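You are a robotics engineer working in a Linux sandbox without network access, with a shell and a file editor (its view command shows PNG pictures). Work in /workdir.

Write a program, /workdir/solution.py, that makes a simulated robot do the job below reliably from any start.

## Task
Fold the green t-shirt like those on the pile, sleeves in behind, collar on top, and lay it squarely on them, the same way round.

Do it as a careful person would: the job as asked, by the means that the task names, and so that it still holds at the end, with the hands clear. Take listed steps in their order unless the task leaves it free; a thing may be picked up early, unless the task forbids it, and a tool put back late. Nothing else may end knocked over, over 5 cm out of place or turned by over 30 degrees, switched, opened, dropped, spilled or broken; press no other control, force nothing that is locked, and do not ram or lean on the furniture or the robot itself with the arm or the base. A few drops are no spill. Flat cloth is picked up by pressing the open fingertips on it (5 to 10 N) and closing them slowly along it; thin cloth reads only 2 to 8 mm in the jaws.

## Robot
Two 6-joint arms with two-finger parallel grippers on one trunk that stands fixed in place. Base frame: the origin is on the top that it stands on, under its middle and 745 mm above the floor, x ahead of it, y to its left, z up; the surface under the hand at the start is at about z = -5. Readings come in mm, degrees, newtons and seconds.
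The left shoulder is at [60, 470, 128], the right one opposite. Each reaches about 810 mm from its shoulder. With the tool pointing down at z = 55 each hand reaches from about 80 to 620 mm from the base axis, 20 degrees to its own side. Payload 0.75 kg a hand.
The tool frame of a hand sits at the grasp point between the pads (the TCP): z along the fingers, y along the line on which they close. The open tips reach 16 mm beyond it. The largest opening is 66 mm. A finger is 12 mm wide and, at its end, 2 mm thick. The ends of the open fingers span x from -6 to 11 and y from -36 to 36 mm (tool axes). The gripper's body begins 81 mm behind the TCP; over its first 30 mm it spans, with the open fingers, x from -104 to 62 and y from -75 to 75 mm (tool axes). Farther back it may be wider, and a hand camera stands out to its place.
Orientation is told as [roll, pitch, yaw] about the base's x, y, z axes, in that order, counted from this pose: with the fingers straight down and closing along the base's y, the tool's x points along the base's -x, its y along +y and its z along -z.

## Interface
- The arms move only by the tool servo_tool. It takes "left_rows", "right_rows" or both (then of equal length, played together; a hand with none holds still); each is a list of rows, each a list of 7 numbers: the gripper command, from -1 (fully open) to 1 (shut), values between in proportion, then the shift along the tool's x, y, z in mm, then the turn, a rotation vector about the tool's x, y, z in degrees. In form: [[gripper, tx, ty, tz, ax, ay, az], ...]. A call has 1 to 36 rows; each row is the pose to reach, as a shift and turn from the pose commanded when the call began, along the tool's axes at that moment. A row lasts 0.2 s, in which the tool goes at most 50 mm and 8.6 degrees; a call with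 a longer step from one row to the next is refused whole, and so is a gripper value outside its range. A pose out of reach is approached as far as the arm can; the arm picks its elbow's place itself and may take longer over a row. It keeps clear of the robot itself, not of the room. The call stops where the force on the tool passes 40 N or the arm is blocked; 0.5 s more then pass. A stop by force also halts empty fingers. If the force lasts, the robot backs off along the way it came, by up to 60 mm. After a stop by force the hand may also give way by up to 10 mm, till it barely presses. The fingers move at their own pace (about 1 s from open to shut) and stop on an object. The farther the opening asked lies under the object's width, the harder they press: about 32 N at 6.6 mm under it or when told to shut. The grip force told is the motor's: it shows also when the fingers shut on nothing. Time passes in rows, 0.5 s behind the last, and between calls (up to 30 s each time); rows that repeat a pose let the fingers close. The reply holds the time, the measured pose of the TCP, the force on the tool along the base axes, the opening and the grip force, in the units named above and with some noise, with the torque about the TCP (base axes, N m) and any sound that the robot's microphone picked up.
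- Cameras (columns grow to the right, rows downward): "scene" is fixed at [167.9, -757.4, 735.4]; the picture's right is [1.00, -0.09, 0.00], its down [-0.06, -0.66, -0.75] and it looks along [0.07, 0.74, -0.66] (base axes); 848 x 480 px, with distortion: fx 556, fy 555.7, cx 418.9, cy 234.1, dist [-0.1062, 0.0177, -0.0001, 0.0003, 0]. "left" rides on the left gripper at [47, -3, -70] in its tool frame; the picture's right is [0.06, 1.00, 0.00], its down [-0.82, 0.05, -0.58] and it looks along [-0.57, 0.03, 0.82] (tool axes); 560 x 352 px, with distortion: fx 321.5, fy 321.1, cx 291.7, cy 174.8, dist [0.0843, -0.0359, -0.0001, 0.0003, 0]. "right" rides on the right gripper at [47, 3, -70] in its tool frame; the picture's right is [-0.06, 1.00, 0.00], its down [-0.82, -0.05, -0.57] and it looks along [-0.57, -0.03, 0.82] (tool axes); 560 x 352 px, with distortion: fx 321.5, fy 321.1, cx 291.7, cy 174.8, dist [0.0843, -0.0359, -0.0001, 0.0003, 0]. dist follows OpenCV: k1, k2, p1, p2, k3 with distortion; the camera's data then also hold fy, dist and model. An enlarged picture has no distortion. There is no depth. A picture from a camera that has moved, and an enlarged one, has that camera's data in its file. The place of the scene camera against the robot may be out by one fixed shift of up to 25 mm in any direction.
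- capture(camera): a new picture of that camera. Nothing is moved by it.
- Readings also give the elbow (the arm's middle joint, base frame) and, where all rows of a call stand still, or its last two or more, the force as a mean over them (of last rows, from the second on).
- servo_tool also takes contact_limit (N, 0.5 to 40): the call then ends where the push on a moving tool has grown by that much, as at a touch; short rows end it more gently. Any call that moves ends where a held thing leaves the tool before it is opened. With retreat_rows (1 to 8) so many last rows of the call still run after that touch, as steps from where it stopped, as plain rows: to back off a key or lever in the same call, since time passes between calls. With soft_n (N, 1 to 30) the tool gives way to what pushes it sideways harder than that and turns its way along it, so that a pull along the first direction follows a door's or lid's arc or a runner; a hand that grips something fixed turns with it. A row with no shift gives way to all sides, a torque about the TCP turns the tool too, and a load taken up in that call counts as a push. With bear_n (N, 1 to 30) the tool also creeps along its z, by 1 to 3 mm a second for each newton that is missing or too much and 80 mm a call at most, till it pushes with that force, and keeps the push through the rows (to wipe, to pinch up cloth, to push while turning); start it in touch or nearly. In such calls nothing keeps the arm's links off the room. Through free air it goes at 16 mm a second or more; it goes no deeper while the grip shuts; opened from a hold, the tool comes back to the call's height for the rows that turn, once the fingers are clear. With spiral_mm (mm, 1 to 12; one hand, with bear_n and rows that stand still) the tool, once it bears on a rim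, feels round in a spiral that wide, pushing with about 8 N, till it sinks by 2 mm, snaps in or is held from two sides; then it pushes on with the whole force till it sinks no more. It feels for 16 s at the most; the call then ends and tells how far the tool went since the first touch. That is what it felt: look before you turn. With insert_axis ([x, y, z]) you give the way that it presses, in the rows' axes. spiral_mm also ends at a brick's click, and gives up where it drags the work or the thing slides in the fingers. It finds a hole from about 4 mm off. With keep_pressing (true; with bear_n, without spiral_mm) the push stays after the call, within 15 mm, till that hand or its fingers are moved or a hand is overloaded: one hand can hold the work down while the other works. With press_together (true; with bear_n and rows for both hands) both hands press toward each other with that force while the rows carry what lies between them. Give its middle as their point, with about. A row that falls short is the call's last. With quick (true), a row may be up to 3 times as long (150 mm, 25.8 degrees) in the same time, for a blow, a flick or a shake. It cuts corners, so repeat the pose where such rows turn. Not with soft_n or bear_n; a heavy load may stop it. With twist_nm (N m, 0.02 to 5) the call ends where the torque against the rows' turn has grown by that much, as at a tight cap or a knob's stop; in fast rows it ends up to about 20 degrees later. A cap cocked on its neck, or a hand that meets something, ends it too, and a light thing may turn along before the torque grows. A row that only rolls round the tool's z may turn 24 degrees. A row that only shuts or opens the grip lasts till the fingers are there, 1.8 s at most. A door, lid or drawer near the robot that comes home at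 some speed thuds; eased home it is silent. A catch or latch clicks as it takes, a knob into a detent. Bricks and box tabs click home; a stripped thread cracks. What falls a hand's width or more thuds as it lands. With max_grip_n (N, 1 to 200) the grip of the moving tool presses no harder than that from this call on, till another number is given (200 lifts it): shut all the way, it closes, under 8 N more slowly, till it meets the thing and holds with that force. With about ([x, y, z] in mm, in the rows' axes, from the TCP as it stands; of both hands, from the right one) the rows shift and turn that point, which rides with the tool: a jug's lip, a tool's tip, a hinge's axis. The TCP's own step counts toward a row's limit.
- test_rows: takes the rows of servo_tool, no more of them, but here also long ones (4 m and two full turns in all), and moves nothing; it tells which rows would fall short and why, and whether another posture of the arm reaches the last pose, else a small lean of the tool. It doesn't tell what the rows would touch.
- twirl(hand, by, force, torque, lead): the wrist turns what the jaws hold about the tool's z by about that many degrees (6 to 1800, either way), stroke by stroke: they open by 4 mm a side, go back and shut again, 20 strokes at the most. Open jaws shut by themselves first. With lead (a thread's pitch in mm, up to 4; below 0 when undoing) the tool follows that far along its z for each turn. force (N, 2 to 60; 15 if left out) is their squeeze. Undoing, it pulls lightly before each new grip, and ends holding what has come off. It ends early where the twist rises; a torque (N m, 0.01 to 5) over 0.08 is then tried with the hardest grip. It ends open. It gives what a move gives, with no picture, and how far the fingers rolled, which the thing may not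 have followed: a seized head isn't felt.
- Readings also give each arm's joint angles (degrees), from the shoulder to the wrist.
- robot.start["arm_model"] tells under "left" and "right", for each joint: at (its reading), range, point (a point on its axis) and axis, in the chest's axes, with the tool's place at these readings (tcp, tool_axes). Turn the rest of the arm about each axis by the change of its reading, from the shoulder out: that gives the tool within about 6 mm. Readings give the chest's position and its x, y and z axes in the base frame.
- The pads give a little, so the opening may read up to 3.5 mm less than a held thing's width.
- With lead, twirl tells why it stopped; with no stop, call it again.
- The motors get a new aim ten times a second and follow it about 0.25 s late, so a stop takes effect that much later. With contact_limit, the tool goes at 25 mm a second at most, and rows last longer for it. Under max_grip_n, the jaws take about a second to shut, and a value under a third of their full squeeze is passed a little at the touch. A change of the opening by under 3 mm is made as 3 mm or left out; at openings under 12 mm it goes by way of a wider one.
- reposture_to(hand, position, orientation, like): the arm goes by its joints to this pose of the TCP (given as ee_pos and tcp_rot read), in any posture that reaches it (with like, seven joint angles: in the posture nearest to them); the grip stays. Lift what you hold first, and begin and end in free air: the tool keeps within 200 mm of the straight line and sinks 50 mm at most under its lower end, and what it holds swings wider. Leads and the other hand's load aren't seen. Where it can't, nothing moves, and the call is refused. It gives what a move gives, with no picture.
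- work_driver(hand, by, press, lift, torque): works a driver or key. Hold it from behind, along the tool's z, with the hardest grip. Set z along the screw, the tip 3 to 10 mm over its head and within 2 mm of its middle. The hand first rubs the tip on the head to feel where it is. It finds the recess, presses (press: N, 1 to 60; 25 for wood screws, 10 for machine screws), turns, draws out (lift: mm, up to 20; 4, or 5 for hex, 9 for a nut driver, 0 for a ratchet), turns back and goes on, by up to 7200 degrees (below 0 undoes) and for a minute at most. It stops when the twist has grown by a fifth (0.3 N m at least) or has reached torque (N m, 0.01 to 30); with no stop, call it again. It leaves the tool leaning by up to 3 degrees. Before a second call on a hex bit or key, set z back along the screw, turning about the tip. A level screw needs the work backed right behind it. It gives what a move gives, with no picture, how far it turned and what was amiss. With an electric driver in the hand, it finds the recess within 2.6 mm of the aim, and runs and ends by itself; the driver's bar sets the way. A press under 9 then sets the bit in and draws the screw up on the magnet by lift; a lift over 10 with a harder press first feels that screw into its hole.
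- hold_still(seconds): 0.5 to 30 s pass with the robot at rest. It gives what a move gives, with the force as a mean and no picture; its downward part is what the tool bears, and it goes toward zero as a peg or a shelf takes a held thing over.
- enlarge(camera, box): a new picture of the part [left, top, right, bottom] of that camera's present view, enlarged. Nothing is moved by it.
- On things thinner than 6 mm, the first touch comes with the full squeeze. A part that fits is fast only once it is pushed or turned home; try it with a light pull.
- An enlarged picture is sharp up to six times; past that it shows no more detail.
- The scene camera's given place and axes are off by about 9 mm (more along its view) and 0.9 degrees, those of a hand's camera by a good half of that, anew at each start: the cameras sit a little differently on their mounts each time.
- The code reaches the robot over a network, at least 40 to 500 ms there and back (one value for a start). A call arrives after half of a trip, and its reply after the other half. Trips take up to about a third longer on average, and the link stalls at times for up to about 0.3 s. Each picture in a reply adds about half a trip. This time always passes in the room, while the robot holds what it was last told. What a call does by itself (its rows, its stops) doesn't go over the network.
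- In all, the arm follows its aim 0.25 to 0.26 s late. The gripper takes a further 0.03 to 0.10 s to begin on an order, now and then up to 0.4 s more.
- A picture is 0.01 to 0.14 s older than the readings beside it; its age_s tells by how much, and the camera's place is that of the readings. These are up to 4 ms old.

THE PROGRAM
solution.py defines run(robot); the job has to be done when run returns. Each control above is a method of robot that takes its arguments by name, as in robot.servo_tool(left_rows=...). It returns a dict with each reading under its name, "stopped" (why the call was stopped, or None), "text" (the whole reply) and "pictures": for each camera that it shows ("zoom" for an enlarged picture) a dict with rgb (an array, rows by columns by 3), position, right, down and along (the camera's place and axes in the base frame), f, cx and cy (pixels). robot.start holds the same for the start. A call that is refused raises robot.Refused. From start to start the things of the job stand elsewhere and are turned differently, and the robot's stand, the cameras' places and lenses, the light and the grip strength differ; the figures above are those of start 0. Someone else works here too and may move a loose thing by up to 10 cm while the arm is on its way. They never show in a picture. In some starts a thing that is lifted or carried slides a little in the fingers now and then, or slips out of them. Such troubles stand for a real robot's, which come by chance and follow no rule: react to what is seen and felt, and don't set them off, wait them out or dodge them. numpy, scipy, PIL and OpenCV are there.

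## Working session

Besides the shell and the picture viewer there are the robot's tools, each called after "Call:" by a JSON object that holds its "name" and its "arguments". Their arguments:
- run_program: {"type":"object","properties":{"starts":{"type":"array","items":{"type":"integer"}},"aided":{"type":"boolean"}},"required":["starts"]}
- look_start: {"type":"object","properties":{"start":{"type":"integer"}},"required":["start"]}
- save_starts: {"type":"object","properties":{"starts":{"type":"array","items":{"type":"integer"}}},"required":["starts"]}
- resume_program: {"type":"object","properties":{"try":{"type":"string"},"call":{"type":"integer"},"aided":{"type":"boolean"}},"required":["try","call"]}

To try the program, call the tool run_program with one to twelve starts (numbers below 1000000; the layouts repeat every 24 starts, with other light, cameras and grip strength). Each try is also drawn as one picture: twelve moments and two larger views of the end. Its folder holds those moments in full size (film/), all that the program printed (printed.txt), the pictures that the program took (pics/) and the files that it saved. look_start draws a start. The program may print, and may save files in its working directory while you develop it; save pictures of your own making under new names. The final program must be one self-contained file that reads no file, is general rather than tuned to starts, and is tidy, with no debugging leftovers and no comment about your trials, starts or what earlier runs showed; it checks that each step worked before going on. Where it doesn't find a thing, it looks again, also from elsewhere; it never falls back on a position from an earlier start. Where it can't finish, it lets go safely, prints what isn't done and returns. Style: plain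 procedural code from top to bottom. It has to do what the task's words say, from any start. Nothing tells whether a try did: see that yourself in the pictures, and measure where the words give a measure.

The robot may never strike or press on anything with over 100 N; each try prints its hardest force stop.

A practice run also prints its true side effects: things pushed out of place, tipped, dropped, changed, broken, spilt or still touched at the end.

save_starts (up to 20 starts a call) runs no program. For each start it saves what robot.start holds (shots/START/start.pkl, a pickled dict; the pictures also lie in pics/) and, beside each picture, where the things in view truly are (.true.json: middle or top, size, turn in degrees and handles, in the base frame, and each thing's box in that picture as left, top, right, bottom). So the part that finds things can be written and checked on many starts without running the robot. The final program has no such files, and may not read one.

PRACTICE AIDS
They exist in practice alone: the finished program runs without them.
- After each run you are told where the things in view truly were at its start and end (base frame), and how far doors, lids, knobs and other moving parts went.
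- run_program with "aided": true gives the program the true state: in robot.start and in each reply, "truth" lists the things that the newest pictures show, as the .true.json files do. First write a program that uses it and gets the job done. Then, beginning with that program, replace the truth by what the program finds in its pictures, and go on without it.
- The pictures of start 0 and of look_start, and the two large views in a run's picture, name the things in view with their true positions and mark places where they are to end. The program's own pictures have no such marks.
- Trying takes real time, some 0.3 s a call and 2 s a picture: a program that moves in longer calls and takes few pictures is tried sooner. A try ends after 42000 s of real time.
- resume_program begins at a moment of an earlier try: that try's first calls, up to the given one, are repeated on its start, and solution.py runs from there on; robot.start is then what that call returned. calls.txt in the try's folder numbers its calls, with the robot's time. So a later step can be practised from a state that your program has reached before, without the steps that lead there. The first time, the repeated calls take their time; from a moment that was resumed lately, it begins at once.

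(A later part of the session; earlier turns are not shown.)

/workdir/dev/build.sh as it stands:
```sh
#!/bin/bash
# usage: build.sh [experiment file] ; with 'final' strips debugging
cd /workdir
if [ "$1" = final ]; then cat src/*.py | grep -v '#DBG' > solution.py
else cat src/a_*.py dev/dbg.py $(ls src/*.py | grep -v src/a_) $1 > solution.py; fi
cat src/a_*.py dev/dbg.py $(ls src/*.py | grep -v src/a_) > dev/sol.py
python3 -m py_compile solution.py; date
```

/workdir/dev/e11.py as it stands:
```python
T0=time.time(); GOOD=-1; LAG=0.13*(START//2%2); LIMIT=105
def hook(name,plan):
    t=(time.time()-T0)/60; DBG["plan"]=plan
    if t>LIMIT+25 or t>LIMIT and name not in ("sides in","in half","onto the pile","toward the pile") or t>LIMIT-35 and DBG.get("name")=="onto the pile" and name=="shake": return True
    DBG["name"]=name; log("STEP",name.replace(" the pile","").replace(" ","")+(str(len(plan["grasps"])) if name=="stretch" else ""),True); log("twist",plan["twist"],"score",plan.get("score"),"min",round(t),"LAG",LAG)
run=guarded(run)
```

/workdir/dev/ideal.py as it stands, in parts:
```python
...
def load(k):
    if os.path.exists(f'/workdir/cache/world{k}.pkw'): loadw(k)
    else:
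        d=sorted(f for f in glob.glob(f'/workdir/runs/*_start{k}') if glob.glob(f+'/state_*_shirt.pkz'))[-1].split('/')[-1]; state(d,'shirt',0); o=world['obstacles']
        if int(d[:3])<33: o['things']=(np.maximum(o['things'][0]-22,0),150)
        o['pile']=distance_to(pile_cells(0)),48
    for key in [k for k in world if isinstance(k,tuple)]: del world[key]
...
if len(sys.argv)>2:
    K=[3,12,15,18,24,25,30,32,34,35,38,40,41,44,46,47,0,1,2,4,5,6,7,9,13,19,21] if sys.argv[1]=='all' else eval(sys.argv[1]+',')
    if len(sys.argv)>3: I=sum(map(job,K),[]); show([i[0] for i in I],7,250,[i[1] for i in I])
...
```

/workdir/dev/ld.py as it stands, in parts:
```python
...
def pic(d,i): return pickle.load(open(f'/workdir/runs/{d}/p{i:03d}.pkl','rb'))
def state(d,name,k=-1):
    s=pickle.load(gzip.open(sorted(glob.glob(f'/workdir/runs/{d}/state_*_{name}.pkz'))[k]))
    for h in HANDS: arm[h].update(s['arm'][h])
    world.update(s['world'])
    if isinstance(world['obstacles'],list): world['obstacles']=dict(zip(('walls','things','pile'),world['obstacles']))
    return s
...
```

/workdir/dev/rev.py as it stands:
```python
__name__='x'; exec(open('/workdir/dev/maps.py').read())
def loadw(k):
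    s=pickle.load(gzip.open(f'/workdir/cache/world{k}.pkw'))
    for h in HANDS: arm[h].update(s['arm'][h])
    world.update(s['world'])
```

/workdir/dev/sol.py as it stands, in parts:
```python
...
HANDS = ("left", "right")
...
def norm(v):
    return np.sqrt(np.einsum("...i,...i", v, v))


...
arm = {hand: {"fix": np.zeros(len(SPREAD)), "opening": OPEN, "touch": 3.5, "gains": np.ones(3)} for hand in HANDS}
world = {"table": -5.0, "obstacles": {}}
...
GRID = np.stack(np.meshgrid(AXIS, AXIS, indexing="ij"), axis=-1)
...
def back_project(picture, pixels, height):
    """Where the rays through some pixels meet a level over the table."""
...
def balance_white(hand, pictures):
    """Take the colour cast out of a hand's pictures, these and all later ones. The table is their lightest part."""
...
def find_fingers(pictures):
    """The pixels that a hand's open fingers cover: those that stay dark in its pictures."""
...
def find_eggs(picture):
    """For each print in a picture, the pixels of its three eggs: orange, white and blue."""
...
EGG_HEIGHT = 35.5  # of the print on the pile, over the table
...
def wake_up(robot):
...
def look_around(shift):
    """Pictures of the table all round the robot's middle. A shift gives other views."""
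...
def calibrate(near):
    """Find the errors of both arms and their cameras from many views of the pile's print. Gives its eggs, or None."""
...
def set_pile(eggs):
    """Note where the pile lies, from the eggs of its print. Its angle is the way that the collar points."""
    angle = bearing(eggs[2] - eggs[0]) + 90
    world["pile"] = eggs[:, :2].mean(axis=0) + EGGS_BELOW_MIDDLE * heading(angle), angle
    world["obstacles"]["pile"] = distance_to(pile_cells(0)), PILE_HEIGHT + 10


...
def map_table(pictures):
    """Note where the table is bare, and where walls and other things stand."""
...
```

```bash
cd /workdir; export OMP_NUM_THREADS=1; sed -i 's/K=\[3,12,15,18,24,25/K=[3,12,15,18,25/' dev/ideal.py; dev/build.sh dev/e11.py; mkdir -p /tmp/mk; cd /tmp/mk; (timeout 300 python3 /workdir/dev/mock.py 018_start2 130,90,0 2>&1 | grep -v '^  #' | cut -c1-200 | head -30) & 
cd /workdir; cat > /tmp/sv.py <<'E'
exec(open('/workdir/dev/ld.py').read())
d='033_start25'; s=state(d,'shirt',0)
P=[pic(d,i) for i in range(1,40)]
print([ (p['id'],p['hand'][0]) for p in P])
old=dict(world); t=time.time()
for h in HANDS: arm[h]['fix']=0*arm[h]['fix']
look=P[:14]
for p in P: p.pop('free',None)
for h in HANDS:
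    own=[p for p in look if p['hand']==h]; arm[h]['gains']=np.ones(3); balance_white(h,own); arm[h]['fingers']=find_fingers(own)
seen=[back_project(p,e,EGG_HEIGHT)[1] for p in look for e in find_eggs(p)]
near=min(seen,key=lambda place:norm(seen-place).sum()); print(near)
it=iter(P[14:]); sol.go_to=lambda *a,**k:True; sol.tuck=lambda h:True; sol.take_picture=lambda h:next(it)
e=calibrate(near); set_pile(e); print(world['pile'],old['pile']); heap=map_table(look); print(GRID[heap].mean(0),(world['top']!=old['top']).sum(),time.time()-t)
class R: pass
r=R(); r.start=pickle.load(open('/workdir/shots/26/start.pkl','rb')); wake_up(r)
sol.take_picture=lambda h:dict(P[0],hand=h); print(len(look_around(0)))
E
timeout 200 python3 /tmp/sv.py 2>&1 | cut -c1-250; wait
```

```text
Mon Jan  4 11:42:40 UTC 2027
[(1, 'l'), (2, 'l'), (3, 'l'), (4, 'l'), (5, 'l'), (6, 'l'), (7, 'l'), (8, 'r'), (9, 'r'), (10, 'r'), (11, 'r'), (12, 'r'), (13, 'r'), (14, 'r'), (15, 'l'), (16, 'l'), (17, 'l'), (18, 'l'), (19, 'l'), (20, 'l'), (21, 'l'), (22, 'l'), (23, 'l'), (24, 
[  20.  -154.2   33.5]
calib ['l', 'l', 'l', 'l', 'l', 'l', 'l', 'l', 'l', 'l', 'r', 'r', 'r', 'r', 'r', 'r', 'r', 'r', 'r', 'r'] [0.3 0.5 0.3 0.5 0.4 0.4 0.2 0.2 0.5 0.3 0.2 0.2 0.2 0.2 0.2 0.6 0.4 0.3 0.3 0.2] [  -0.1   -0.5   -0.1   -0.5   -0.4   -0.2   -0.9    0.    -0
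    0.6   -0.4    1.2   -0.    -0.2   -0.     0.1   -0.9   -0.2    0.4   14.7 -146.5   34.9   -8.  -180.3   31.4  -30.9 -214.1   34.1] 16
(array([  44.2, -215.5]), np.float64(-34.01201925994215)) (array([  44.5, -215.1]), np.float64(-33.93267052080792))
edges [(np.float64(200.0), array([-1. ,  0.2])), (np.float64(552.0), array([ 1. , -0.2]))] 752.0
[ 45.3 209.8] 339 4.467552185058594
14
PILE 34.999999999999986 [-0.2  0. ]
CHORD 1 -263.849870593267 142.1418003246443 [-157.4  156.7]
CHORD -1 -264.03662941998084 141.97737135764623 [-157.4  156.7]
STEP sidesin True
twist 30.000000000000004 score 57.748952979515806 min 0 LAG 0.13
PLAN r [146.   -1.    3.5  90.1   0.    0. ] -> [ 408.2 -135.2   16.   200.1    0.     0. ] l [520.    7.4   7.8 270.1  30.    0. ] -> [271.8 215.2  16.  380.1 -10.3  28.2]
RESULT True
PILE 34.999999999999986 [ 0. -0.]
MEASURE -268 159 offset [-3.9  3.4] [182. 182. 180. 181. 182. 183. 182. 182. 181. 180. 182. 182.]
STEP inhalf True
twist 20.0 score None min 0 LAG 0.13
PLAN l [332.4  31.4   7.4 111.3 -27.9 -10.9] -> [372.4 -71.1  20.  111.3 -20.7 -29.5] r [208.3 -17.1   9.5 111.3  27.9  10.9] -> [ 248.3 -119.6   20.   111.3   27.9   10.9]
RESULT True
PILE 34.999999999999986 [0. 0.]
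MEASURE -78 159 offset [-1. 12.] [180. 184. 185. 185. 188. 188. 190. 191. 192. 193. 190. 180.]
STEP onto True
twist 20.0 score None min 0 LAG 0.13
PLAN r [333.5  56.4   7.6 201.4 -12.   16.8] -> [ 130.7 -324.6   56.    85.    18.6  -16.7] l [180.8  -3.4  13.2  21.4  23.3   9.1] -> [ 145.  -161.2   56.   -95.    -2.2  -24.9]
RESULT True
CHECK [-19.7  11.3  26.7   0.6] [ 6.5  0.7 -1.2  2.2] [-63.9   1.2] 0
PILE 34.999999999999986 [-0.  0.]
Trouble the shirt is not to be seen on the table
Not done: the shirt is not to be seen on the table.
real 18.792604207992554 sim 174.60000000000005
```

```bash
cd /workdir; export OMP_NUM_THREADS=1; time timeout 200 python3 dev/ideal.py 3,12,15,18 "[0]" v 2>&1 | cut -c1-260
```

```text
3 shake(55,0,3s) stretch2(10,-5,2s) again(55,42,2s) shake(55,0,1s) FAILED {l: 22, lpinch: 6, all: 6, arms: 4, r: 2} OPTION shoulders 1 None OPTION right side 1 None OPTION collar 1 None
12 shake(55,0,3s) stretch2(55,-76,2s) again(10,-30,1s) shake(55,0,1s) FAILED {mast: 9, lpinch: 5, all: 1} OPTION shoulders 1 None OPTION left side 1 None OPTION collar 1 None
15 shake(55,0,3s) stretch2(30,-23,2s) again(20,-28,2s) shake(55,0,2s) FAILED {l: 45, mast: 19, all: 12, lpinch: 5, r: 4, arms: 1} OPTION shoulders 1 None OPTION left side 1 None OPTION collar 1 None
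18 shake(40,0,3s) stretch2(10,-2,3s) again(55,38,2s) shake(40,0,1s) FAILED {l: 14, r: 7, all: 5, lpinch: 5, arms: 4} OPTION shoulders 1 None OPTION right side 1 None OPTION collar 1 None
real	0m37.822s
user	0m37.342s
sys	0m0.476s
```

View /workdir/v/m.png

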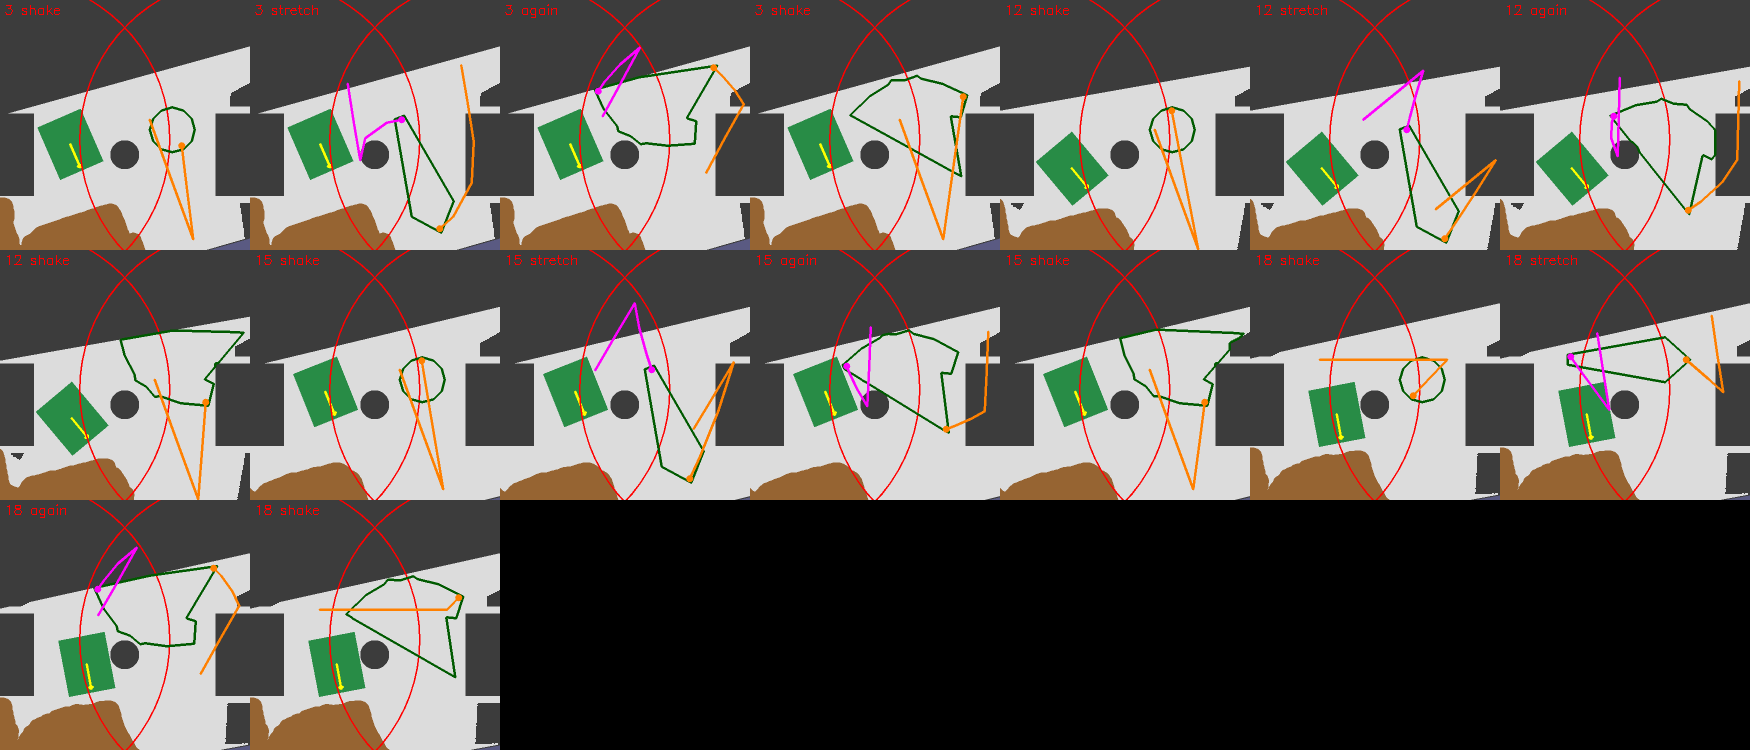

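Call:
{"name": "run_program", "arguments": {"starts": [26,27,28,29,31,33,36,37,39,42,43,45], "aided": true}}

```text
start 26: the program ran to its end; ended at 1148 s after 553 calls; force stops 0; side effects: none; picture: runs/037_start26/film.png
truly, at the start (base frame, mm): green t-shirt middle [164.0, 107.0, 17.0], its own corners (two of the hem, then the upper outer ends) [[112.0, 87.0, -2.0], [169.0, 112.0, -3.0], [193.0, 43.0, -3.0], [129.0, 225.0, -3.0]], the middle of its top edge [213.0, 139.0, -3.0], 22% lying open; washing basket middle [459.0, -429.0, 61.0], turned -92.0 degrees; folded green t-shirt middle [94.0, -242.0, 27.0], turned -96.0 degrees; folded green t-shirt middle [92.0, -251.0, 6.0], turned -98.0 degrees
truly, at the end (base frame, mm): green t-shirt middle [69.0, -227.0, 55.0], its own corners (two of the hem, then the upper outer ends) [[132.0, -155.0, 38.0], [67.0, -114.0, 42.0], [23.0, -304.0, 38.0], [52.0, -213.0, 45.0]], the middle of its top edge [198.0, -254.0, 39.0], 30% lying open; washing basket middle [459.0, -429.0, 61.0], turned -92.0 degrees; folded green t-shirt middle [94.0, -242.0, 27.0], turned -96.0 degrees; folded green t-shirt middle [92.0, -251.0, 6.0], turned -98.0 degrees
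The shirt is folded and lies on the pile.

start 27: the program ran to its end; ended at 1033 s after 470 calls; force stops 0; side effects: farm tee is still touched; picture: runs/037_start27/film.png
truly, at the start (base frame, mm): green t-shirt middle [84.0, -240.0, 17.0], its own corners (two of the hem, then the upper outer ends) [[126.0, -204.0, -2.0], [81.0, -247.0, -3.0], [35.0, -189.0, -4.0], [157.0, -339.0, -3.0]], the middle of its top edge [49.0, -286.0, -3.0], 22% lying open
truly, at the end (base frame, mm): green t-shirt middle [215.0, -148.0, 1.0], its own corners (two of the hem, then the upper outer ends) [[127.0, -139.0, -3.0], [283.0, 59.0, -42.0], [45.0, -13.0, 4.0], [305.0, -404.0, 5.0]], the middle of its top edge [96.0, -261.0, -3.0], 65% lying open; folded green t-shirt middle [42.0, 224.0, 26.0], turned 112.0 degrees; folded green t-shirt middle [39.0, 227.0, 5.0], turned 110.0 degrees
The shirt is folded and lies on the pile.

start 28: the program ran to its end; ended at 1075 s after 507 calls; force stops 0; side effects: none; picture: runs/037_start28/film.png
truly, at the start (base frame, mm): green t-shirt middle [157.0, 136.0, 12.0], its own corners (two of the hem, then the upper outer ends) [[108.0, 111.0, -6.0], [161.0, 142.0, -8.0], [192.0, 75.0, -8.0], [109.0, 249.0, -8.0]], the middle of its top edge [202.0, 173.0, -8.0], 22% lying open; washing basket middle [474.0, -320.0, 56.0], turned -93.0 degrees; folded green t-shirt middle [198.0, -208.0, 22.0], turned -90.0 degrees; folded green t-shirt middle [200.0, -212.0, 1.0], turned -93.0 degrees; porch cactus middle [664.0, 684.0, 71.0], turned -97.0 degrees
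truly, at the end (base frame, mm): green t-shirt middle [192.0, -209.0, 47.0], its own corners (two of the hem, then the upper outer ends) [[221.0, -162.0, 34.0], [255.0, -284.0, 34.0], [224.0, -174.0, 57.0], [234.0, -258.0, 45.0]], the middle of its top edge [300.0, -197.0, 37.0], 28% lying open; folded green t-shirt middle [199.0, -208.0, 22.0], turned -91.0 degrees; folded green t-shirt middle [200.0, -212.0, 1.0], turned -93.0 degrees
The shirt is folded and lies on the pile.

start 29: the program ran to its end; ended at 1274 s after 597 calls; force stops 0; side effects: none; picture: runs/037_start29/film.png
truly, at the start (base frame, mm): green t-shirt middle [125.0, 191.0, 21.0], its own corners (two of the hem, then the upper outer ends) [[73.0, 170.0, 2.0], [129.0, 196.0, 1.0], [154.0, 127.0, 0.0], [86.0, 308.0, 1.0]], the middle of its top edge [172.0, 224.0, 1.0], 22% lying open; washing basket middle [583.0, -278.0, 64.0], turned -78.0 degrees; porch cactus middle [494.0, 739.0, 80.0], turned -82.0 degrees; folded green t-shirt middle [170.0, -216.0, 30.0], turned -99.0 degrees; folded green t-shirt middle [166.0, -224.0, 9.0], turned -102.0 degrees
truly, at the end (base frame, mm): green t-shirt middle [277.0, 135.0, 14.0], its own corners (two of the hem, then the upper outer ends) [[296.0, 132.0, 9.0], [170.0, -74.0, 5.0], [230.0, 237.0, 10.0], [375.0, 308.0, 0.0]], the middle of its top edge [335.0, 268.0, 1.0], 40% lying open; folded green t-shirt middle [170.0, -216.0, 30.0], turned -99.0 degrees; folded green t-shirt middle [166.0, -224.0, 9.0], turned -102.0 degrees
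The shirt is folded and lies on the pile.

start 31: the program ran to its end; ended at 1355 s after 587 calls; force stops 0; side effects: none; picture: runs/037_start31/film.png
truly, at the start (base frame, mm): green t-shirt middle [142.0, 130.0, 19.0], its own corners (two of the hem, then the upper outer ends) [[93.0, 104.0, 0.0], [146.0, 136.0, -1.0], [179.0, 71.0, -2.0], [90.0, 242.0, -1.0]], the middle of its top edge [185.0, 169.0, -1.0], 22% lying open; washing basket middle [540.0, -311.0, 62.0], turned -85.0 degrees; folded green t-shirt middle [166.0, -179.0, 28.0], turned -85.0 degrees; folded green t-shirt middle [168.0, -185.0, 7.0], turned -87.0 degrees
truly, at the end (base frame, mm): green t-shirt middle [137.0, -189.0, 53.0], its own corners (two of the hem, then the upper outer ends) [[193.0, -219.0, 40.0], [216.0, -263.0, 45.0], [125.0, -228.0, 54.0], [89.0, -97.0, 4.0]], the middle of its top edge [267.0, -151.0, 40.0], 33% lying open; folded green t-shirt middle [166.0, -179.0, 28.0], turned -85.0 degrees; folded green t-shirt middle [168.0, -185.0, 7.0], turned -87.0 degrees
The shirt is folded and lies on the pile.

start 33: the program ran to its end; ended at 1014 s after 484 calls; force stops 0; side effects: none; picture: runs/037_start33/film.png
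truly, at the start (base frame, mm): green t-shirt middle [99.0, 229.0, 19.0], its own corners (two of the hem, then the upper outer ends) [[44.0, 222.0, 0.0], [104.0, 234.0, -1.0], [112.0, 161.0, -1.0], [90.0, 352.0, -1.0]], the middle of its top edge [153.0, 250.0, -1.0], 22% lying open; washing basket middle [524.0, -251.0, 63.0], turned -80.0 degrees; folded green t-shirt middle [165.0, -208.0, 29.0], turned -88.0 degrees; folded green t-shirt middle [165.0, -220.0, 8.0], turned -91.0 degrees; porch cactus middle [473.0, 769.0, 78.0], turned -84.0 degrees
truly, at the end (base frame, mm): green t-shirt middle [299.0, 110.0, 5.0], its own corners (two of the hem, then the upper outer ends) [[71.0, 111.0, -1.0], [104.0, 11.0, -1.0], [376.0, 143.0, -1.0], [428.0, 124.0, 3.0]], the middle of its top edge [495.0, 157.0, -1.0], 56% lying open; folded green t-shirt middle [165.0, -207.0, 29.0], turned -88.0 degrees; folded green t-shirt middle [165.0, -220.0, 8.0], turned -91.0 degrees
The shirt is folded and lies on the pile.

start 36: the program ran to its end; ended at 772 s after 385 calls; force stops 0; side effects: farm tee is still touched; picture: runs/037_start36/film.png
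truly, at the start (base frame, mm): green t-shirt middle [68.0, -156.0, 18.0], its own corners (two of the hem, then the upper outer ends) [[118.0, -133.0, -1.0], [63.0, -161.0, -2.0], [36.0, -93.0, -3.0], [110.0, -271.0, -2.0]], the middle of its top edge [21.0, -190.0, -2.0], 22% lying open
truly, at the end (base frame, mm): green t-shirt middle [176.0, -148.0, -2.0], its own corners (two of the hem, then the upper outer ends) [[247.0, -397.0, -1.0], [159.0, -182.0, -2.0], [278.0, 67.0, -70.0], [-37.0, -233.0, 0.0]], the middle of its top edge [85.0, 1.0, -1.0], 68% lying open; folded green t-shirt middle [-56.0, 216.0, 28.0], turned 129.0 degrees; folded green t-shirt middle [-60.0, 227.0, 6.0], turned 126.0 degrees
The shirt is folded and lies on the pile.

start 37: the program ran to its end; ended at 1381 s after 580 calls; force stops 1, the hardest at 41 N; side effects: farm tee is still touched; picture: runs/037_start37/film.png
truly, at the start (base frame, mm): green t-shirt middle [173.0, 47.0, 19.0], its own corners (two of the hem, then the upper outer ends) [[121.0, 27.0, 0.0], [177.0, 53.0, -1.0], [201.0, -17.0, -2.0], [137.0, 165.0, -1.0]], the middle of its top edge [221.0, 79.0, -1.0], 22% lying open; folded green t-shirt middle [126.0, -259.0, 28.0], turned -108.0 degrees; folded green t-shirt middle [121.0, -272.0, 7.0], turned -111.0 degrees
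truly, at the end (base frame, mm): green t-shirt middle [115.0, -265.0, 51.0], its own corners (two of the hem, then the upper outer ends) [[35.0, -200.0, 41.0], [189.0, -359.0, 40.0], [112.0, -299.0, 42.0], [136.0, -144.0, -2.0]], the middle of its top edge [238.0, -277.0, 40.0], 34% lying open; washing basket middle [398.0, -477.0, 62.0], turned -98.0 degrees; folded green t-shirt middle [127.0, -259.0, 28.0], turned -108.0 degrees
The shirt is folded and lies on the pile.

start 39: the program ran to its end; ended at 953 s after 434 calls; force stops 0; side effects: farm tee is still touched; picture: runs/037_start39/film.png
truly, at the start (base frame, mm): green t-shirt middle [68.0, 130.0, 16.0], its own corners (two of the hem, then the upper outer ends) [[27.0, 92.0, -3.0], [70.0, 137.0, -4.0], [119.0, 82.0, -5.0], [-11.0, 225.0, -4.0]], the middle of its top edge [100.0, 178.0, -4.0], 22% lying open; washing basket middle [557.0, -274.0, 59.0], turned -73.0 degrees; porch cactus middle [382.0, 733.0, 75.0], turned -77.0 degrees; folded green t-shirt middle [102.0, -215.0, 26.0], turned -69.0 degrees; folded green t-shirt middle [105.0, -218.0, 4.0], turned -72.0 degrees
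truly, at the end (base frame, mm): green t-shirt middle [83.0, -242.0, 52.0], its own corners (two of the hem, then the upper outer ends) [[152.0, -211.0, 39.0], [190.0, -283.0, 38.0], [76.0, -259.0, 41.0], [10.0, -162.0, 37.0]], the middle of its top edge [184.0, -205.0, 38.0], 30% lying open
The shirt is folded and lies on the pile.

start 42: the program ran to its end; ended at 829 s after 413 calls; force stops 0; side effects: none; picture: runs/037_start42/film.png
truly, at the start (base frame, mm): green t-shirt middle [18.0, 234.0, 21.0], its own corners (two of the hem, then the upper outer ends) [[-25.0, 199.0, 3.0], [21.0, 240.0, 1.0], [64.0, 181.0, 1.0], [-51.0, 336.0, 1.0]], the middle of its top edge [55.0, 279.0, 2.0], 22% lying open; washing basket middle [516.0, -193.0, 65.0], turned -73.0 degrees; folded green t-shirt middle [198.0, -172.0, 31.0], turned -79.0 degrees; folded green t-shirt middle [199.0, -182.0, 10.0], turned -82.0 degrees
truly, at the end (base frame, mm): green t-shirt middle [194.0, -184.0, 55.0], its own corners (two of the hem, then the upper outer ends) [[238.0, -88.0, 43.0], [231.0, -251.0, 43.0], [254.0, -158.0, 42.0], [232.0, -177.0, 42.0]], the middle of its top edge [309.0, -161.0, 43.0], 31% lying open
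The shirt is folded and lies on the pile.

start 43: the program ran to its end; ended at 1230 s after 544 calls; force stops 0; side effects: none; picture: runs/037_start43/film.png
truly, at the start (base frame, mm): green t-shirt middle [126.0, 107.0, 21.0], its own corners (two of the hem, then the upper outer ends) [[74.0, 86.0, 2.0], [130.0, 113.0, 0.0], [155.0, 43.0, 0.0], [88.0, 224.0, 0.0]], the middle of its top edge [173.0, 140.0, 1.0], 22% lying open; folded green t-shirt middle [61.0, -235.0, 30.0], turned -70.0 degrees
truly, at the end (base frame, mm): green t-shirt middle [395.0, 93.0, 7.0], its own corners (two of the hem, then the upper outer ends) [[519.0, -144.0, 12.0], [312.0, -26.0, 5.0], [343.0, 284.0, 1.0], [227.0, 9.0, 9.0]], the middle of its top edge [325.0, 243.0, 0.0], 54% lying open; folded green t-shirt middle [61.0, -235.0, 30.0], turned -70.0 degrees; folded green t-shirt middle [61.0, -246.0, 9.0], turned -73.0 degrees
The shirt is folded and lies on the pile.

start 45: the program ran to its end; ended at 796 s after 370 calls; force stops 0; side effects: none; picture: runs/037_start45/film.png
truly, at the start (base frame, mm): green t-shirt middle [88.0, 206.0, 20.0], its own corners (two of the hem, then the upper outer ends) [[34.0, 192.0, 2.0], [93.0, 211.0, 0.0], [109.0, 139.0, 0.0], [65.0, 327.0, 0.0]], the middle of its top edge [139.0, 232.0, 0.0], 22% lying open; washing basket middle [478.0, -303.0, 64.0], turned -86.0 degrees; porch cactus middle [544.0, 716.0, 79.0], turned -90.0 degrees; folded green t-shirt middle [166.0, -163.0, 30.0], turned -83.0 degrees; folded green t-shirt middle [168.0, -167.0, 9.0], turned -85.0 degrees
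truly, at the end (base frame, mm): green t-shirt middle [261.0, 239.0, 4.0], its own corners (two of the hem, then the upper outer ends) [[282.0, 14.0, 13.0], [14.0, 127.0, 12.0], [348.0, 177.0, 19.0], [477.0, 305.0, 5.0]], the middle of its top edge [321.0, 427.0, 6.0], 65% lying open; folded green t-shirt middle [167.0, -163.0, 30.0], turned -83.0 degrees; folded green t-shirt middle [168.0, -167.0, 9.0], turned -85.0 degrees
Not done: row 1 steps farther than a row can; nothing moved.
```

```bash
cd /workdir; cat dev/sum.sh; dev/sum.sh 037 | cut -c1-420; for d in runs/037_start*; do echo $d; grep -E 'CHECK|TRUE|Trouble|CRASH' $d/log.txt | cut -c1-170; done
```

```text
#!/bin/bash
date; for d in runs/$1_start*; do echo "== ${d#*start}: $(grep -E '^(STEP|RESULT|FIT|[A-Za-z._]*(Error|Trouble|Refused))' $d/log.txt | sed -E 's/^FIT.*\] ([0-9]+\.[0-9]).*/[\1]/; s/STEP //; s/RESULT True//; s/RESULT False/FAIL/; s/OPTIONS up (.).* over (.)[a-z]* \{.*/u\1o\2/; s/ True//' | tr '\n' ' ' | tr -s ' ')"; done
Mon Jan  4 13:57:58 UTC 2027
== 26: shake stretch1 stretch1 stretch1 shake stretch2 edge sidesin inhalf onto shake stretch1 stretch2 [4.6] again [10.5] leftside sidesin inhalf onto 
== 27: shake stretch1 stretch2 [5.5] shoulders sidesin inhalf shake stretch1 stretch2 shake stretch2 [7.0] shake stretch2 [5.3] again [5.6] 
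== 28: shake stretch2 edge sidesin inhalf onto shake stretch1 stretch2 shake stretch2 [5.8] shoulders sidesin inhalf onto 
== 29: shake stretch1 stretch2 [11.2] shake stretch2 [4.9] hem FAIL [5.0] hem shoulders sidesin inhalf onto shake stretch1 stretch2 [14.4] shoulders sidesin shake stretch1 stretch1 stretch1 
== 31: shake stretch2 edge [7.8] hem shoulders sidesin inhalf onto shake stretch1 stretch1 stretch2 shake stretch2 shake stretch2 [6.6] shoulders sidesin inhalf onto 
== 33: shake stretch2 [10.0] hem sidesin inhalf onto shake stretch1 stretch2 [4.4] shoulders sidesin shake stretch2 [4.5] again [8.5] shoulders sidesin [10.7] 
== 36: shake stretch1 stretch1 stretch2 [9.6] shake stretch2 [4.4] shake stretch2 [4.7] shake stretch2 [5.7] again shake stretch1 stretch2 [4.1] 
== 37: shake stretch1 stretch1 stretch1 shake stretch2 [11.0] shoulders [10.0] hem sidesin inhalf onto shake stretch1 stretch2 edge shoulders sidesin inhalf onto 
== 39: shake FAIL shake FAIL shake stretch1 stretch2 [8.9] shoulders sidesin inhalf shake stretch1 stretch2 [7.0] shoulders sidesin inhalf onto 
== 42: shake stretch1 stretch2 [5.8] rightside shake stretch2 [7.7] leftside [13.3] edge [13.2] shoulders sidesin inhalf onto 
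== 43: shake stretch2 edge [7.5] leftside [10.8] hem sidesin inhalf shoulders [12.1] edge sidesin inhalf shake stretch1 stretch2 [6.7] hem [18.0] [14.5] edge shoulders [11.5] collar [11.4] shake stretch2 
== 45: shake stretch1 stretch2 [4.4] shoulders [10.6] hem sidesin inhalf onto shake stretch1 stretch2 [5.5] hem Trouble row 1 steps farther than a row can; nothing moved Refused: row 1 steps farther than a row can; nothing moved Refused: row 1 steps farther than a row can; nothing moved 
runs/037_start26
TRUE corners [[92.0, -95.0], [75.0, 117.0], [-96.0, 111.0], [-78.0, -99.0]] neck [108.  -6.] top 51.0 pile [94.0, -242.0, 27.0] -96.0
CHECK [ 0.9 -0.4 -3.8 17.9] [-3.9 13.6  8.2 12.2] [-48.   -4.9] -4
TRUE corners [[99.0, -80.0], [93.0, 94.0], [-95.0, 89.0], [-83.0, -114.0]] neck [105.  -1.] top 69.0 pile [94.0, -242.0, 27.0] -96.0
CHECK [ 4.1 -4.3 -7.6  6.4] [-4.  -6.3  2.3 15. ] [-39.7  -5.4] -5
runs/037_start27
runs/037_start28
TRUE corners [[93.0, -95.0], [87.0, 90.0], [-109.0, 94.0], [-88.0, -119.0]] neck [107.   4.] top 72.0 pile [198.0, -208.0, 22.0] -90.0
CHECK [10.9 12.7 -8.2 16. ] [ 0.1 12.   8.1 29.1] [-38.  -22.6] 8
TRUE corners [[96.0, -89.0], [94.0, 98.0], [-103.0, 81.0], [-97.0, -94.0]] neck [101.  13.] top 44.0 pile [199.0, -208.0, 22.0] -91.0
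CHECK [-3.3 -2.3 -6.2  6.2] [-5.  -0.1  1.1  6.5] [-47.1   1.3] 1
runs/037_start29
TRUE corners [[124.0, 44.0], [-104.0, 172.0], [-155.0, 95.0], [92.0, -93.0]] neck [107.  -8.] top 45.0 pile [170.0, -216.0, 30.0] -99.0
CHECK [-1.6 -3.6  1.2 17. ] [-1.5 17.9 37.9  5.3] [-45.9  -4.2] -5
runs/037_start31
TRUE corners [[113.0, -67.0], [88.0, 100.0], [-145.0, 116.0], [-67.0, -105.0]] neck [109.   8.] top 37.0 pile [166.0, -179.0, 28.0] -85.0
CHECK [ 5.6  1.5 -4.4 -0. ] [ 0.9 60.9 24.8 15.7] [-25.4  -5.5] 3
TRUE corners [[89.0, -88.0], [89.0, 96.0], [-109.0, 95.0], [-95.0, -111.0]] neck [103.  19.] top 49.0 pile [166.0, -179.0, 28.0] -85.0
CHECK [ 5.1 -4.8 -3.8 16.6] [-0.5 18.7 21.6 15.5] [-47.6  -5.1] 8
runs/037_start33
TRUE corners [[113.0, 82.0], [-111.0, 143.0], [-86.0, -100.0], [94.0, -93.0]] neck [116.   3.] top 52.0 pile [165.0, -208.0, 29.0] -88.0
CHECK [12.7 27.6  0.7 -6.2] [ 9.  38.8 13.2 35.1] [-41.    5.9] -7
runs/037_start36
runs/037_start37
TRUE corners [[91.0, 104.0], [-110.0, 87.0], [-95.0, -99.0], [89.0, -99.0]] neck [103.  17.] top 54.0 pile [127.0, -259.0, 28.0] -108.0
CHECK [ 0.5 14.1 -0.9  1.2] [-8.4  5.1  0.6  8.9] [-50.1   2. ] 9
TRUE corners [[96.0, 103.0], [-68.0, 118.0], [-76.0, -113.0], [78.0, -123.0]] neck [111.  16.] top 56.0 pile [127.0, -259.0, 28.0] -108.0
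CHECK [ 18.   14.6 -29.2  29.7] [ 3.3 32.1  4.9 29.1] [-35.   -8.2] 8
runs/037_start39
TRUE corners [[104.0, -97.0], [44.0, 101.0], [-101.0, 90.0], [-98.0, -121.0]] neck [ 80. -21.] top 46.0 pile [102.0, -215.0, 26.0] -69.0
CHECK [ 15.1 -20.2 -11.7  30.7] [-11.2  11.4  31.4  32.2] [-30.6 -32.7] 2
runs/037_start42
TRUE corners [[87.0, 99.0], [-110.0, 66.0], [-93.0, -111.0], [99.0, -116.0]] neck [111. -10.] top 45.0 pile [198.0, -172.0, 31.0] -79.0
CHECK [ 5.6  2.3 -4.2 23.8] [ 2.6  5.6  2.6 23.8] [-45.3 -14.1] 1
runs/037_start43
runs/037_start45
TRUE corners [[89.0, -121.0], [60.0, 103.0], [-60.0, 117.0], [-89.0, -84.0]] neck [ 96. -20.] top 103.0 pile [166.0, -163.0, 30.0] -83.0
CHECK [  5.3   6.1 -14.2  25.2] [-4.1 25.6 -0.6 25.4] [-47.1  -7.5] -1
Trouble row 1 steps farther than a row can; nothing moved
CRASH Traceback (most recent call last):
```

```bash
cd /workdir; export OMP_NUM_THREADS=1; cp -r src dev/src_037; cat dev/mkcache.py dev/seq.py dev/up.py dev/idx.py; time python3 dev/mkcache.py 037 2>&1 | tail -3
```

```text
exec(open('/workdir/dev/ld.py').read())
sol.log=lambda *a:None
os.makedirs('cache',exist_ok=True)
for d in sorted(glob.glob('runs/'+sys.argv[1]+'_start*')):
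    d=d[5:]
    for k in range(nstates(d)):
        f=f'cache/{d}_{k:02d}.pkz'
        if os.path.exists(f): continue
        s=state(d,'shirt',k); P=[pic(d,i) for i in s['shirt']['pictures']]; sh=shirt_in(P,free_top())[0]
        if sh: pickle.dump(dict(shirt=sh,truth=tr(s),im=ortho(P,sh['middle'],320,1.6)[0],name=f'{d[:3]}.{d[9:]}:{k}'),gzip.open(f,'wb',1))
# seq.py RUN s:a-b,... cols w : states with the pinches made on them (arrow = lean), labelled with the step that follows
exec(open('/workdir/dev/ld.py').read())
import re
ims=[];lab=[]
for n in sys.argv[2].split(','):
    d,r=n.split(':'); r=[int(x) for x in r.split('-')]; B=open(f'runs/{sys.argv[1]}_start{d}/log.txt').read().split('\nSTATE')
    for k in range(r[0],r[-1]+1):
        for c in cached(f'{sys.argv[1]}_start{d}_{k:02d}'):
            im=marks(c)
            for l in re.findall(r'^PLAN.*',B[k+1],re.M):
                for h,v in re.findall(r'([lr]) \[(.*?)\]',l):
                    v=np.array(v.split(),float); cv2.line(im,c['px'](v[:2]-20*heading(v[3])),c['px'](v[:2]+20*heading(v[3])),(255,255,255),2)
            ims.append(im); lab.append(f"{d}:{k} A{c['shirt']['area']//1000} >{' '.join(re.findall(r'^STEP (.+) ',B[k+1],re.M))}")
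show(ims,int(sys.argv[3]),int(sys.argv[4]),lab)
# up.py RUN s:k,... cols w half : states turned upright by the print, with a 189x229 box and 50 mm ticks
exec(open('/workdir/dev/ld.py').read())
sol.log=lambda *a:None
run,items,cols,w,half=sys.argv[1:6]; w=int(w); half=int(half); ims=[];lab=[]
for n in items.split(','):
    s,k=n.split(':'); d=f'{run}_start{s}'; st=state(d,'shirt',int(k)); P=[pic(d,i) for i in st['shirt']['pictures']]; t=tr(st) if st['truth'] else None
    onp=norm(st['shirt']['middle']-world['pile'][0])<70; sh=st['shirt']
    o,a=world['pile'] if onp else (sh['middle'],sh['eggs'][1] if sh.get('eggs') else bearing(t['neck'][:2]-sh['middle']) if t else 0)
    res=2*half/w; im,px=ortho(P,o,half*1.5,res,50 if onp else 12); c=im.shape[0]/2
    for ch,p in zip('hHsSn',t['own_corners']+[t['neck']] if t else []): cv2.circle(im,px(p),2,(255,0,0),-1); cv2.putText(im,ch,px(p),0,0.4,(255,0,0),1)
    M=cv2.getRotationMatrix2D((c,c),-float(a),1); M[:,2]+=w/2-c; im=cv2.warpAffine(im,M,(w,w))
    b=(PILE_SIZE[::-1]/2/res).astype(int); cv2.rectangle(im,tuple((w//2-b).tolist()),tuple((w//2+b).tolist()),(255,255,0),1)
    ims.append(im); lab.append(f'{n} {t["top_z"]-world["table"] if t else 0:.0f}')
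show(ims,int(cols),w,lab)
# idx.py RUN regex offsets : s:k list of states after successful steps whose name matches
import sys,glob,re
out=[]
for d in sorted(glob.glob(f'/workdir/runs/{sys.argv[1]}_start*')):
    B=open(d+'/log.txt').read().split('\nSTATE'); v=''
    for k,b in enumerate(B[:-1]):
        m=re.findall(r'^STEP (\S+)',b,re.M); v=(re.findall(r'^VARIANT (.*)',b,re.M) or [v])[-1]
        if m and re.match(sys.argv[2],m[-1]) and 'RESULT True' in b:
            out+=[f"{d.split('start')[1]}:{k+int(o)}" for o in sys.argv[3].split(',')]
            if len(sys.argv)>4: print(out[-1],m[-1],v.replace("'",''),file=sys.stderr)
print(','.join(out))
real	2m1.520s
user	1m57.149s
sys	0m7.075s
```

```bash
cd /workdir; export OMP_NUM_THREADS=1; L=$(python3 dev/idx.py 037 onto -1,0,1); echo $L; python3 dev/up.py 037 $(echo $L | cut -d, -f1-18) 6 300 240; cp v/m.png v/m1.png; python3 dev/up.py 037 $(echo $L | cut -d, -f19-) 6 300 240; grep -A25 CRASH runs/037_start45/log.txt | grep -E 'line|Refused' | head -12; grep -B6 '^Trouble' runs/037_start45/log.txt | cut -c1-220
```

```text
26:9,26:10,26:11,26:17,26:18,26:19,28:5,28:6,28:7,28:14,28:15,28:16,29:10,29:11,29:12,31:7,31:8,31:9,31:19,31:20,31:21,33:5,33:6,33:7,37:10,37:11,37:12,37:18,37:19,37:20,39:14,39:15,39:16,42:11,42:12,42:13,45:7,45:8,45:9
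  File "solution.py", line 1645, in run
  File "solution.py", line 1635, in fold_and_pile
  File "solution.py", line 908, in carry_out
  File "solution.py", line 868, in let_go
  File "solution.py", line 858, in play
  File "solution.py", line 302, in drive
  File "solution.py", line 128, in f
Refused: row 1 steps farther than a row can; nothing moved
  #363 pinch t=788.2 r [ 25.6 122.5  41.6] err [0. 0. 0.] F [0.6, -1.5, 1.7] w 40.1 g 0.1 real 5
  #363 pinch t=788.2 l [272.3  30.6  22.3] err [0. 0. 0.] F [1.1, -1.0, 1.7] w 39.4 g 0.1 real 5
   >> ["right hand out of reach, approached as far as the arm can: row 2 (row 2: the arm would meet the robot's body; short by 17.0 mm and 0.0 degrees)"]
  #364 play t=789.6 r [ 25.6 122.5  41.6] err [0. 0. 0.] F [-0.4, -4.6, 0.4] w 66.0 g 0.0 real 12
  #364 play t=789.6 l [271.9  31.4  21.5] err [0. 0. 0.] F [-0.3, 2.4, 1.4] w 65.6 g 0.0 real 12
   >> ["right hand out of reach, approached as far as the arm can: row 1 (row 1: the arm would meet the robot's body; short by 6.0 mm and 1.0 degrees)"]
Trouble row 1 steps farther than a row can; nothing movedTraceback (most recent call last):
  File "/workdir/dev/up.py", line 6, in <module>
    s,k=n.split(':'); d=f'{run}_start{s}'; st=state(d,'shirt',int(k)); P=[pic(d,i) for i in st['shirt']['pictures']]; t=tr(st) if st['truth'] else None
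                                              ~~~~~^^^^^^^^^^^^^^^^^^
  File "<string>", line 8, in state
IndexError: list index out of range
Traceback (most recent call last):
  File "/workdir/dev/up.py", line 6, in <module>
    s,k=n.split(':'); d=f'{run}_start{s}'; st=state(d,'shirt',int(k)); P=[pic(d,i) for i in st['shirt']['pictures']]; t=tr(st) if st['truth'] else None
                                              ~~~~~^^^^^^^^^^^^^^^^^^
  File "<string>", line 8, in state
IndexError: list index out of range
```

View /workdir/v/m1.png

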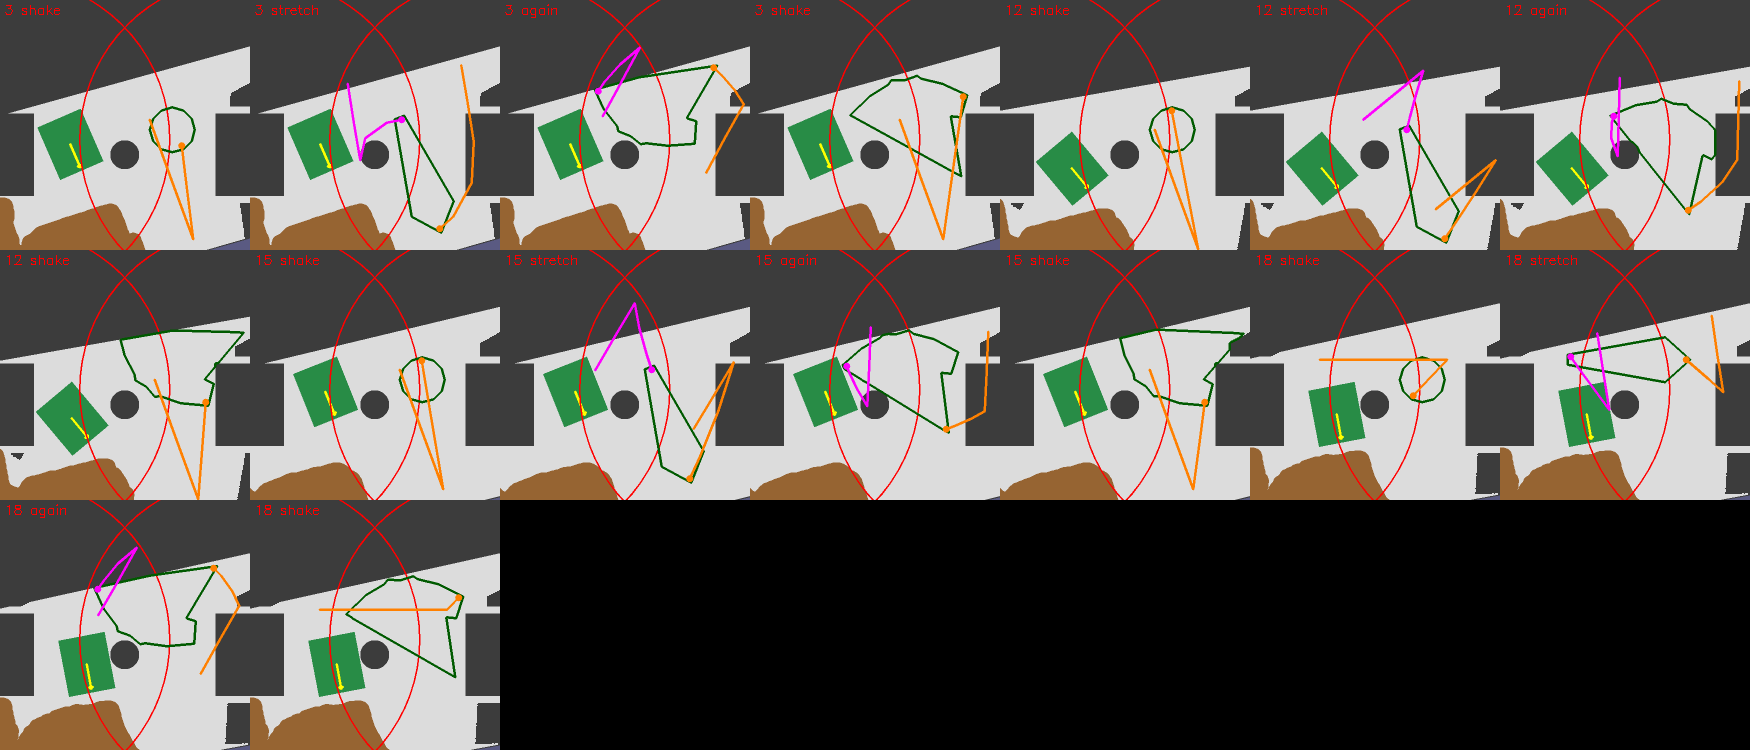

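View /workdir/v/m.png

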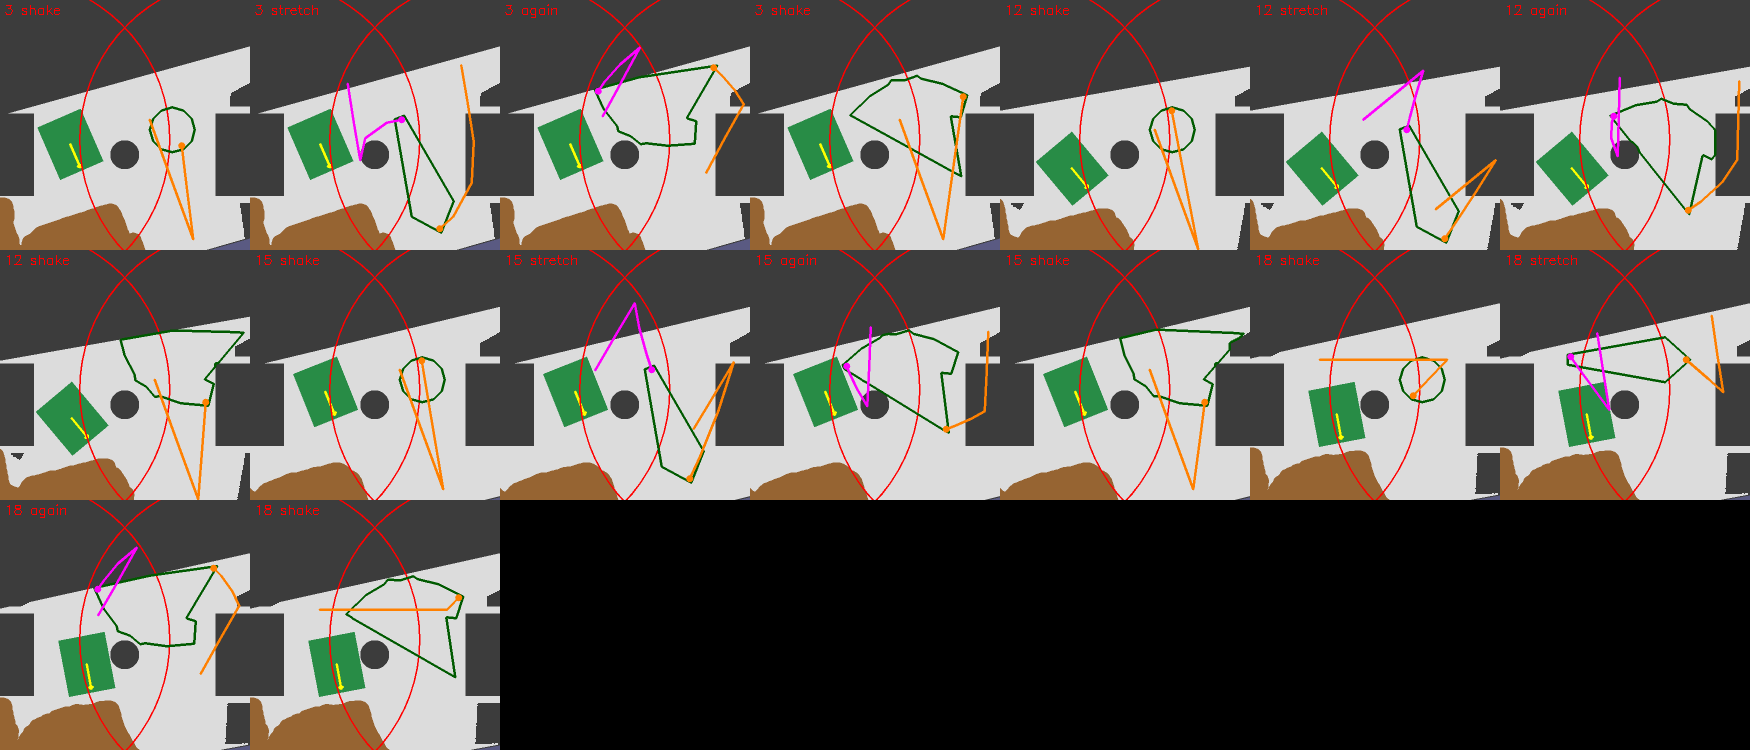

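```bash
cd /workdir; export OMP_NUM_THREADS=1; L=$(python3 dev/idx.py 037 onto -2,-1,0); python3 dev/up.py 037 $(echo $L | cut -d, -f1-18) 6 300 230 && cp v/m.png v/m1.png; python3 dev/up.py 037 $(echo $L | cut -d, -f19-) 6 300 230 && echo ok; for d in runs/037_start*; do echo $d; grep -A2 -E '^STEP (onto|inhalf|sidesin)' $d/log.txt | grep -E 'STEP|twist' | awk '{printf "%s %s ", substr($2,1,7), ($1=="twist"? substr($4,1,3) ";":"")}'; echo; done
```

```text
ok
runs/037_start26
sidesin  10.0 75.; inhalf  19.9999 Non; onto  30.0000 Non; sidesin  10.0000 62.; inhalf  10.0000 Non; onto  30.0000 Non; 
runs/037_start27
sidesin  20.0 -46; inhalf  10.0000 Non; 
runs/037_start28
sidesin  39.9999 53.; inhalf  0.0 Non; onto  10.0 Non; sidesin  29.9999 58.; inhalf  20.0000 Non; onto  10.0000 Non; 
runs/037_start29
sidesin  39.9999 56.; inhalf  20.0 Non; onto  9.99999 Non; sidesin  20.0 53.; 
runs/037_start31
sidesin  40.0 38.; inhalf  40.0 Non; onto  10.0000 Non; sidesin  40.0 47.; inhalf  20.0 Non; onto  9.99999 Non; 
runs/037_start33
sidesin  40.0 54.; inhalf  0.0 Non; onto  9.99999 Non; sidesin  30.0 44.; sidesin  39.9999 23.; 
runs/037_start36

runs/037_start37
sidesin  20.0 50.; inhalf  20.0 Non; onto  55.0000 Non; sidesin  20.0 68.; inhalf  19.9999 Non; onto  55.0000 Non; 
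runs/037_start39
sidesin  30.0 50.; inhalf  20.0 Non; sidesin  30.0000 46.; inhalf  0.0 Non; onto  20.0000 Non; 
runs/037_start42
sidesin  29.9999 24.; inhalf  39.9999 Non; onto  40.0 Non; 
runs/037_start43
sidesin  30.0000 56.; inhalf  19.9999 Non; sidesin  20.0000 55.; inhalf  0.0 Non; 
runs/037_start45
sidesin  39.9999 22.; inhalf  0.0 Non; onto  0.0 Non; 
```

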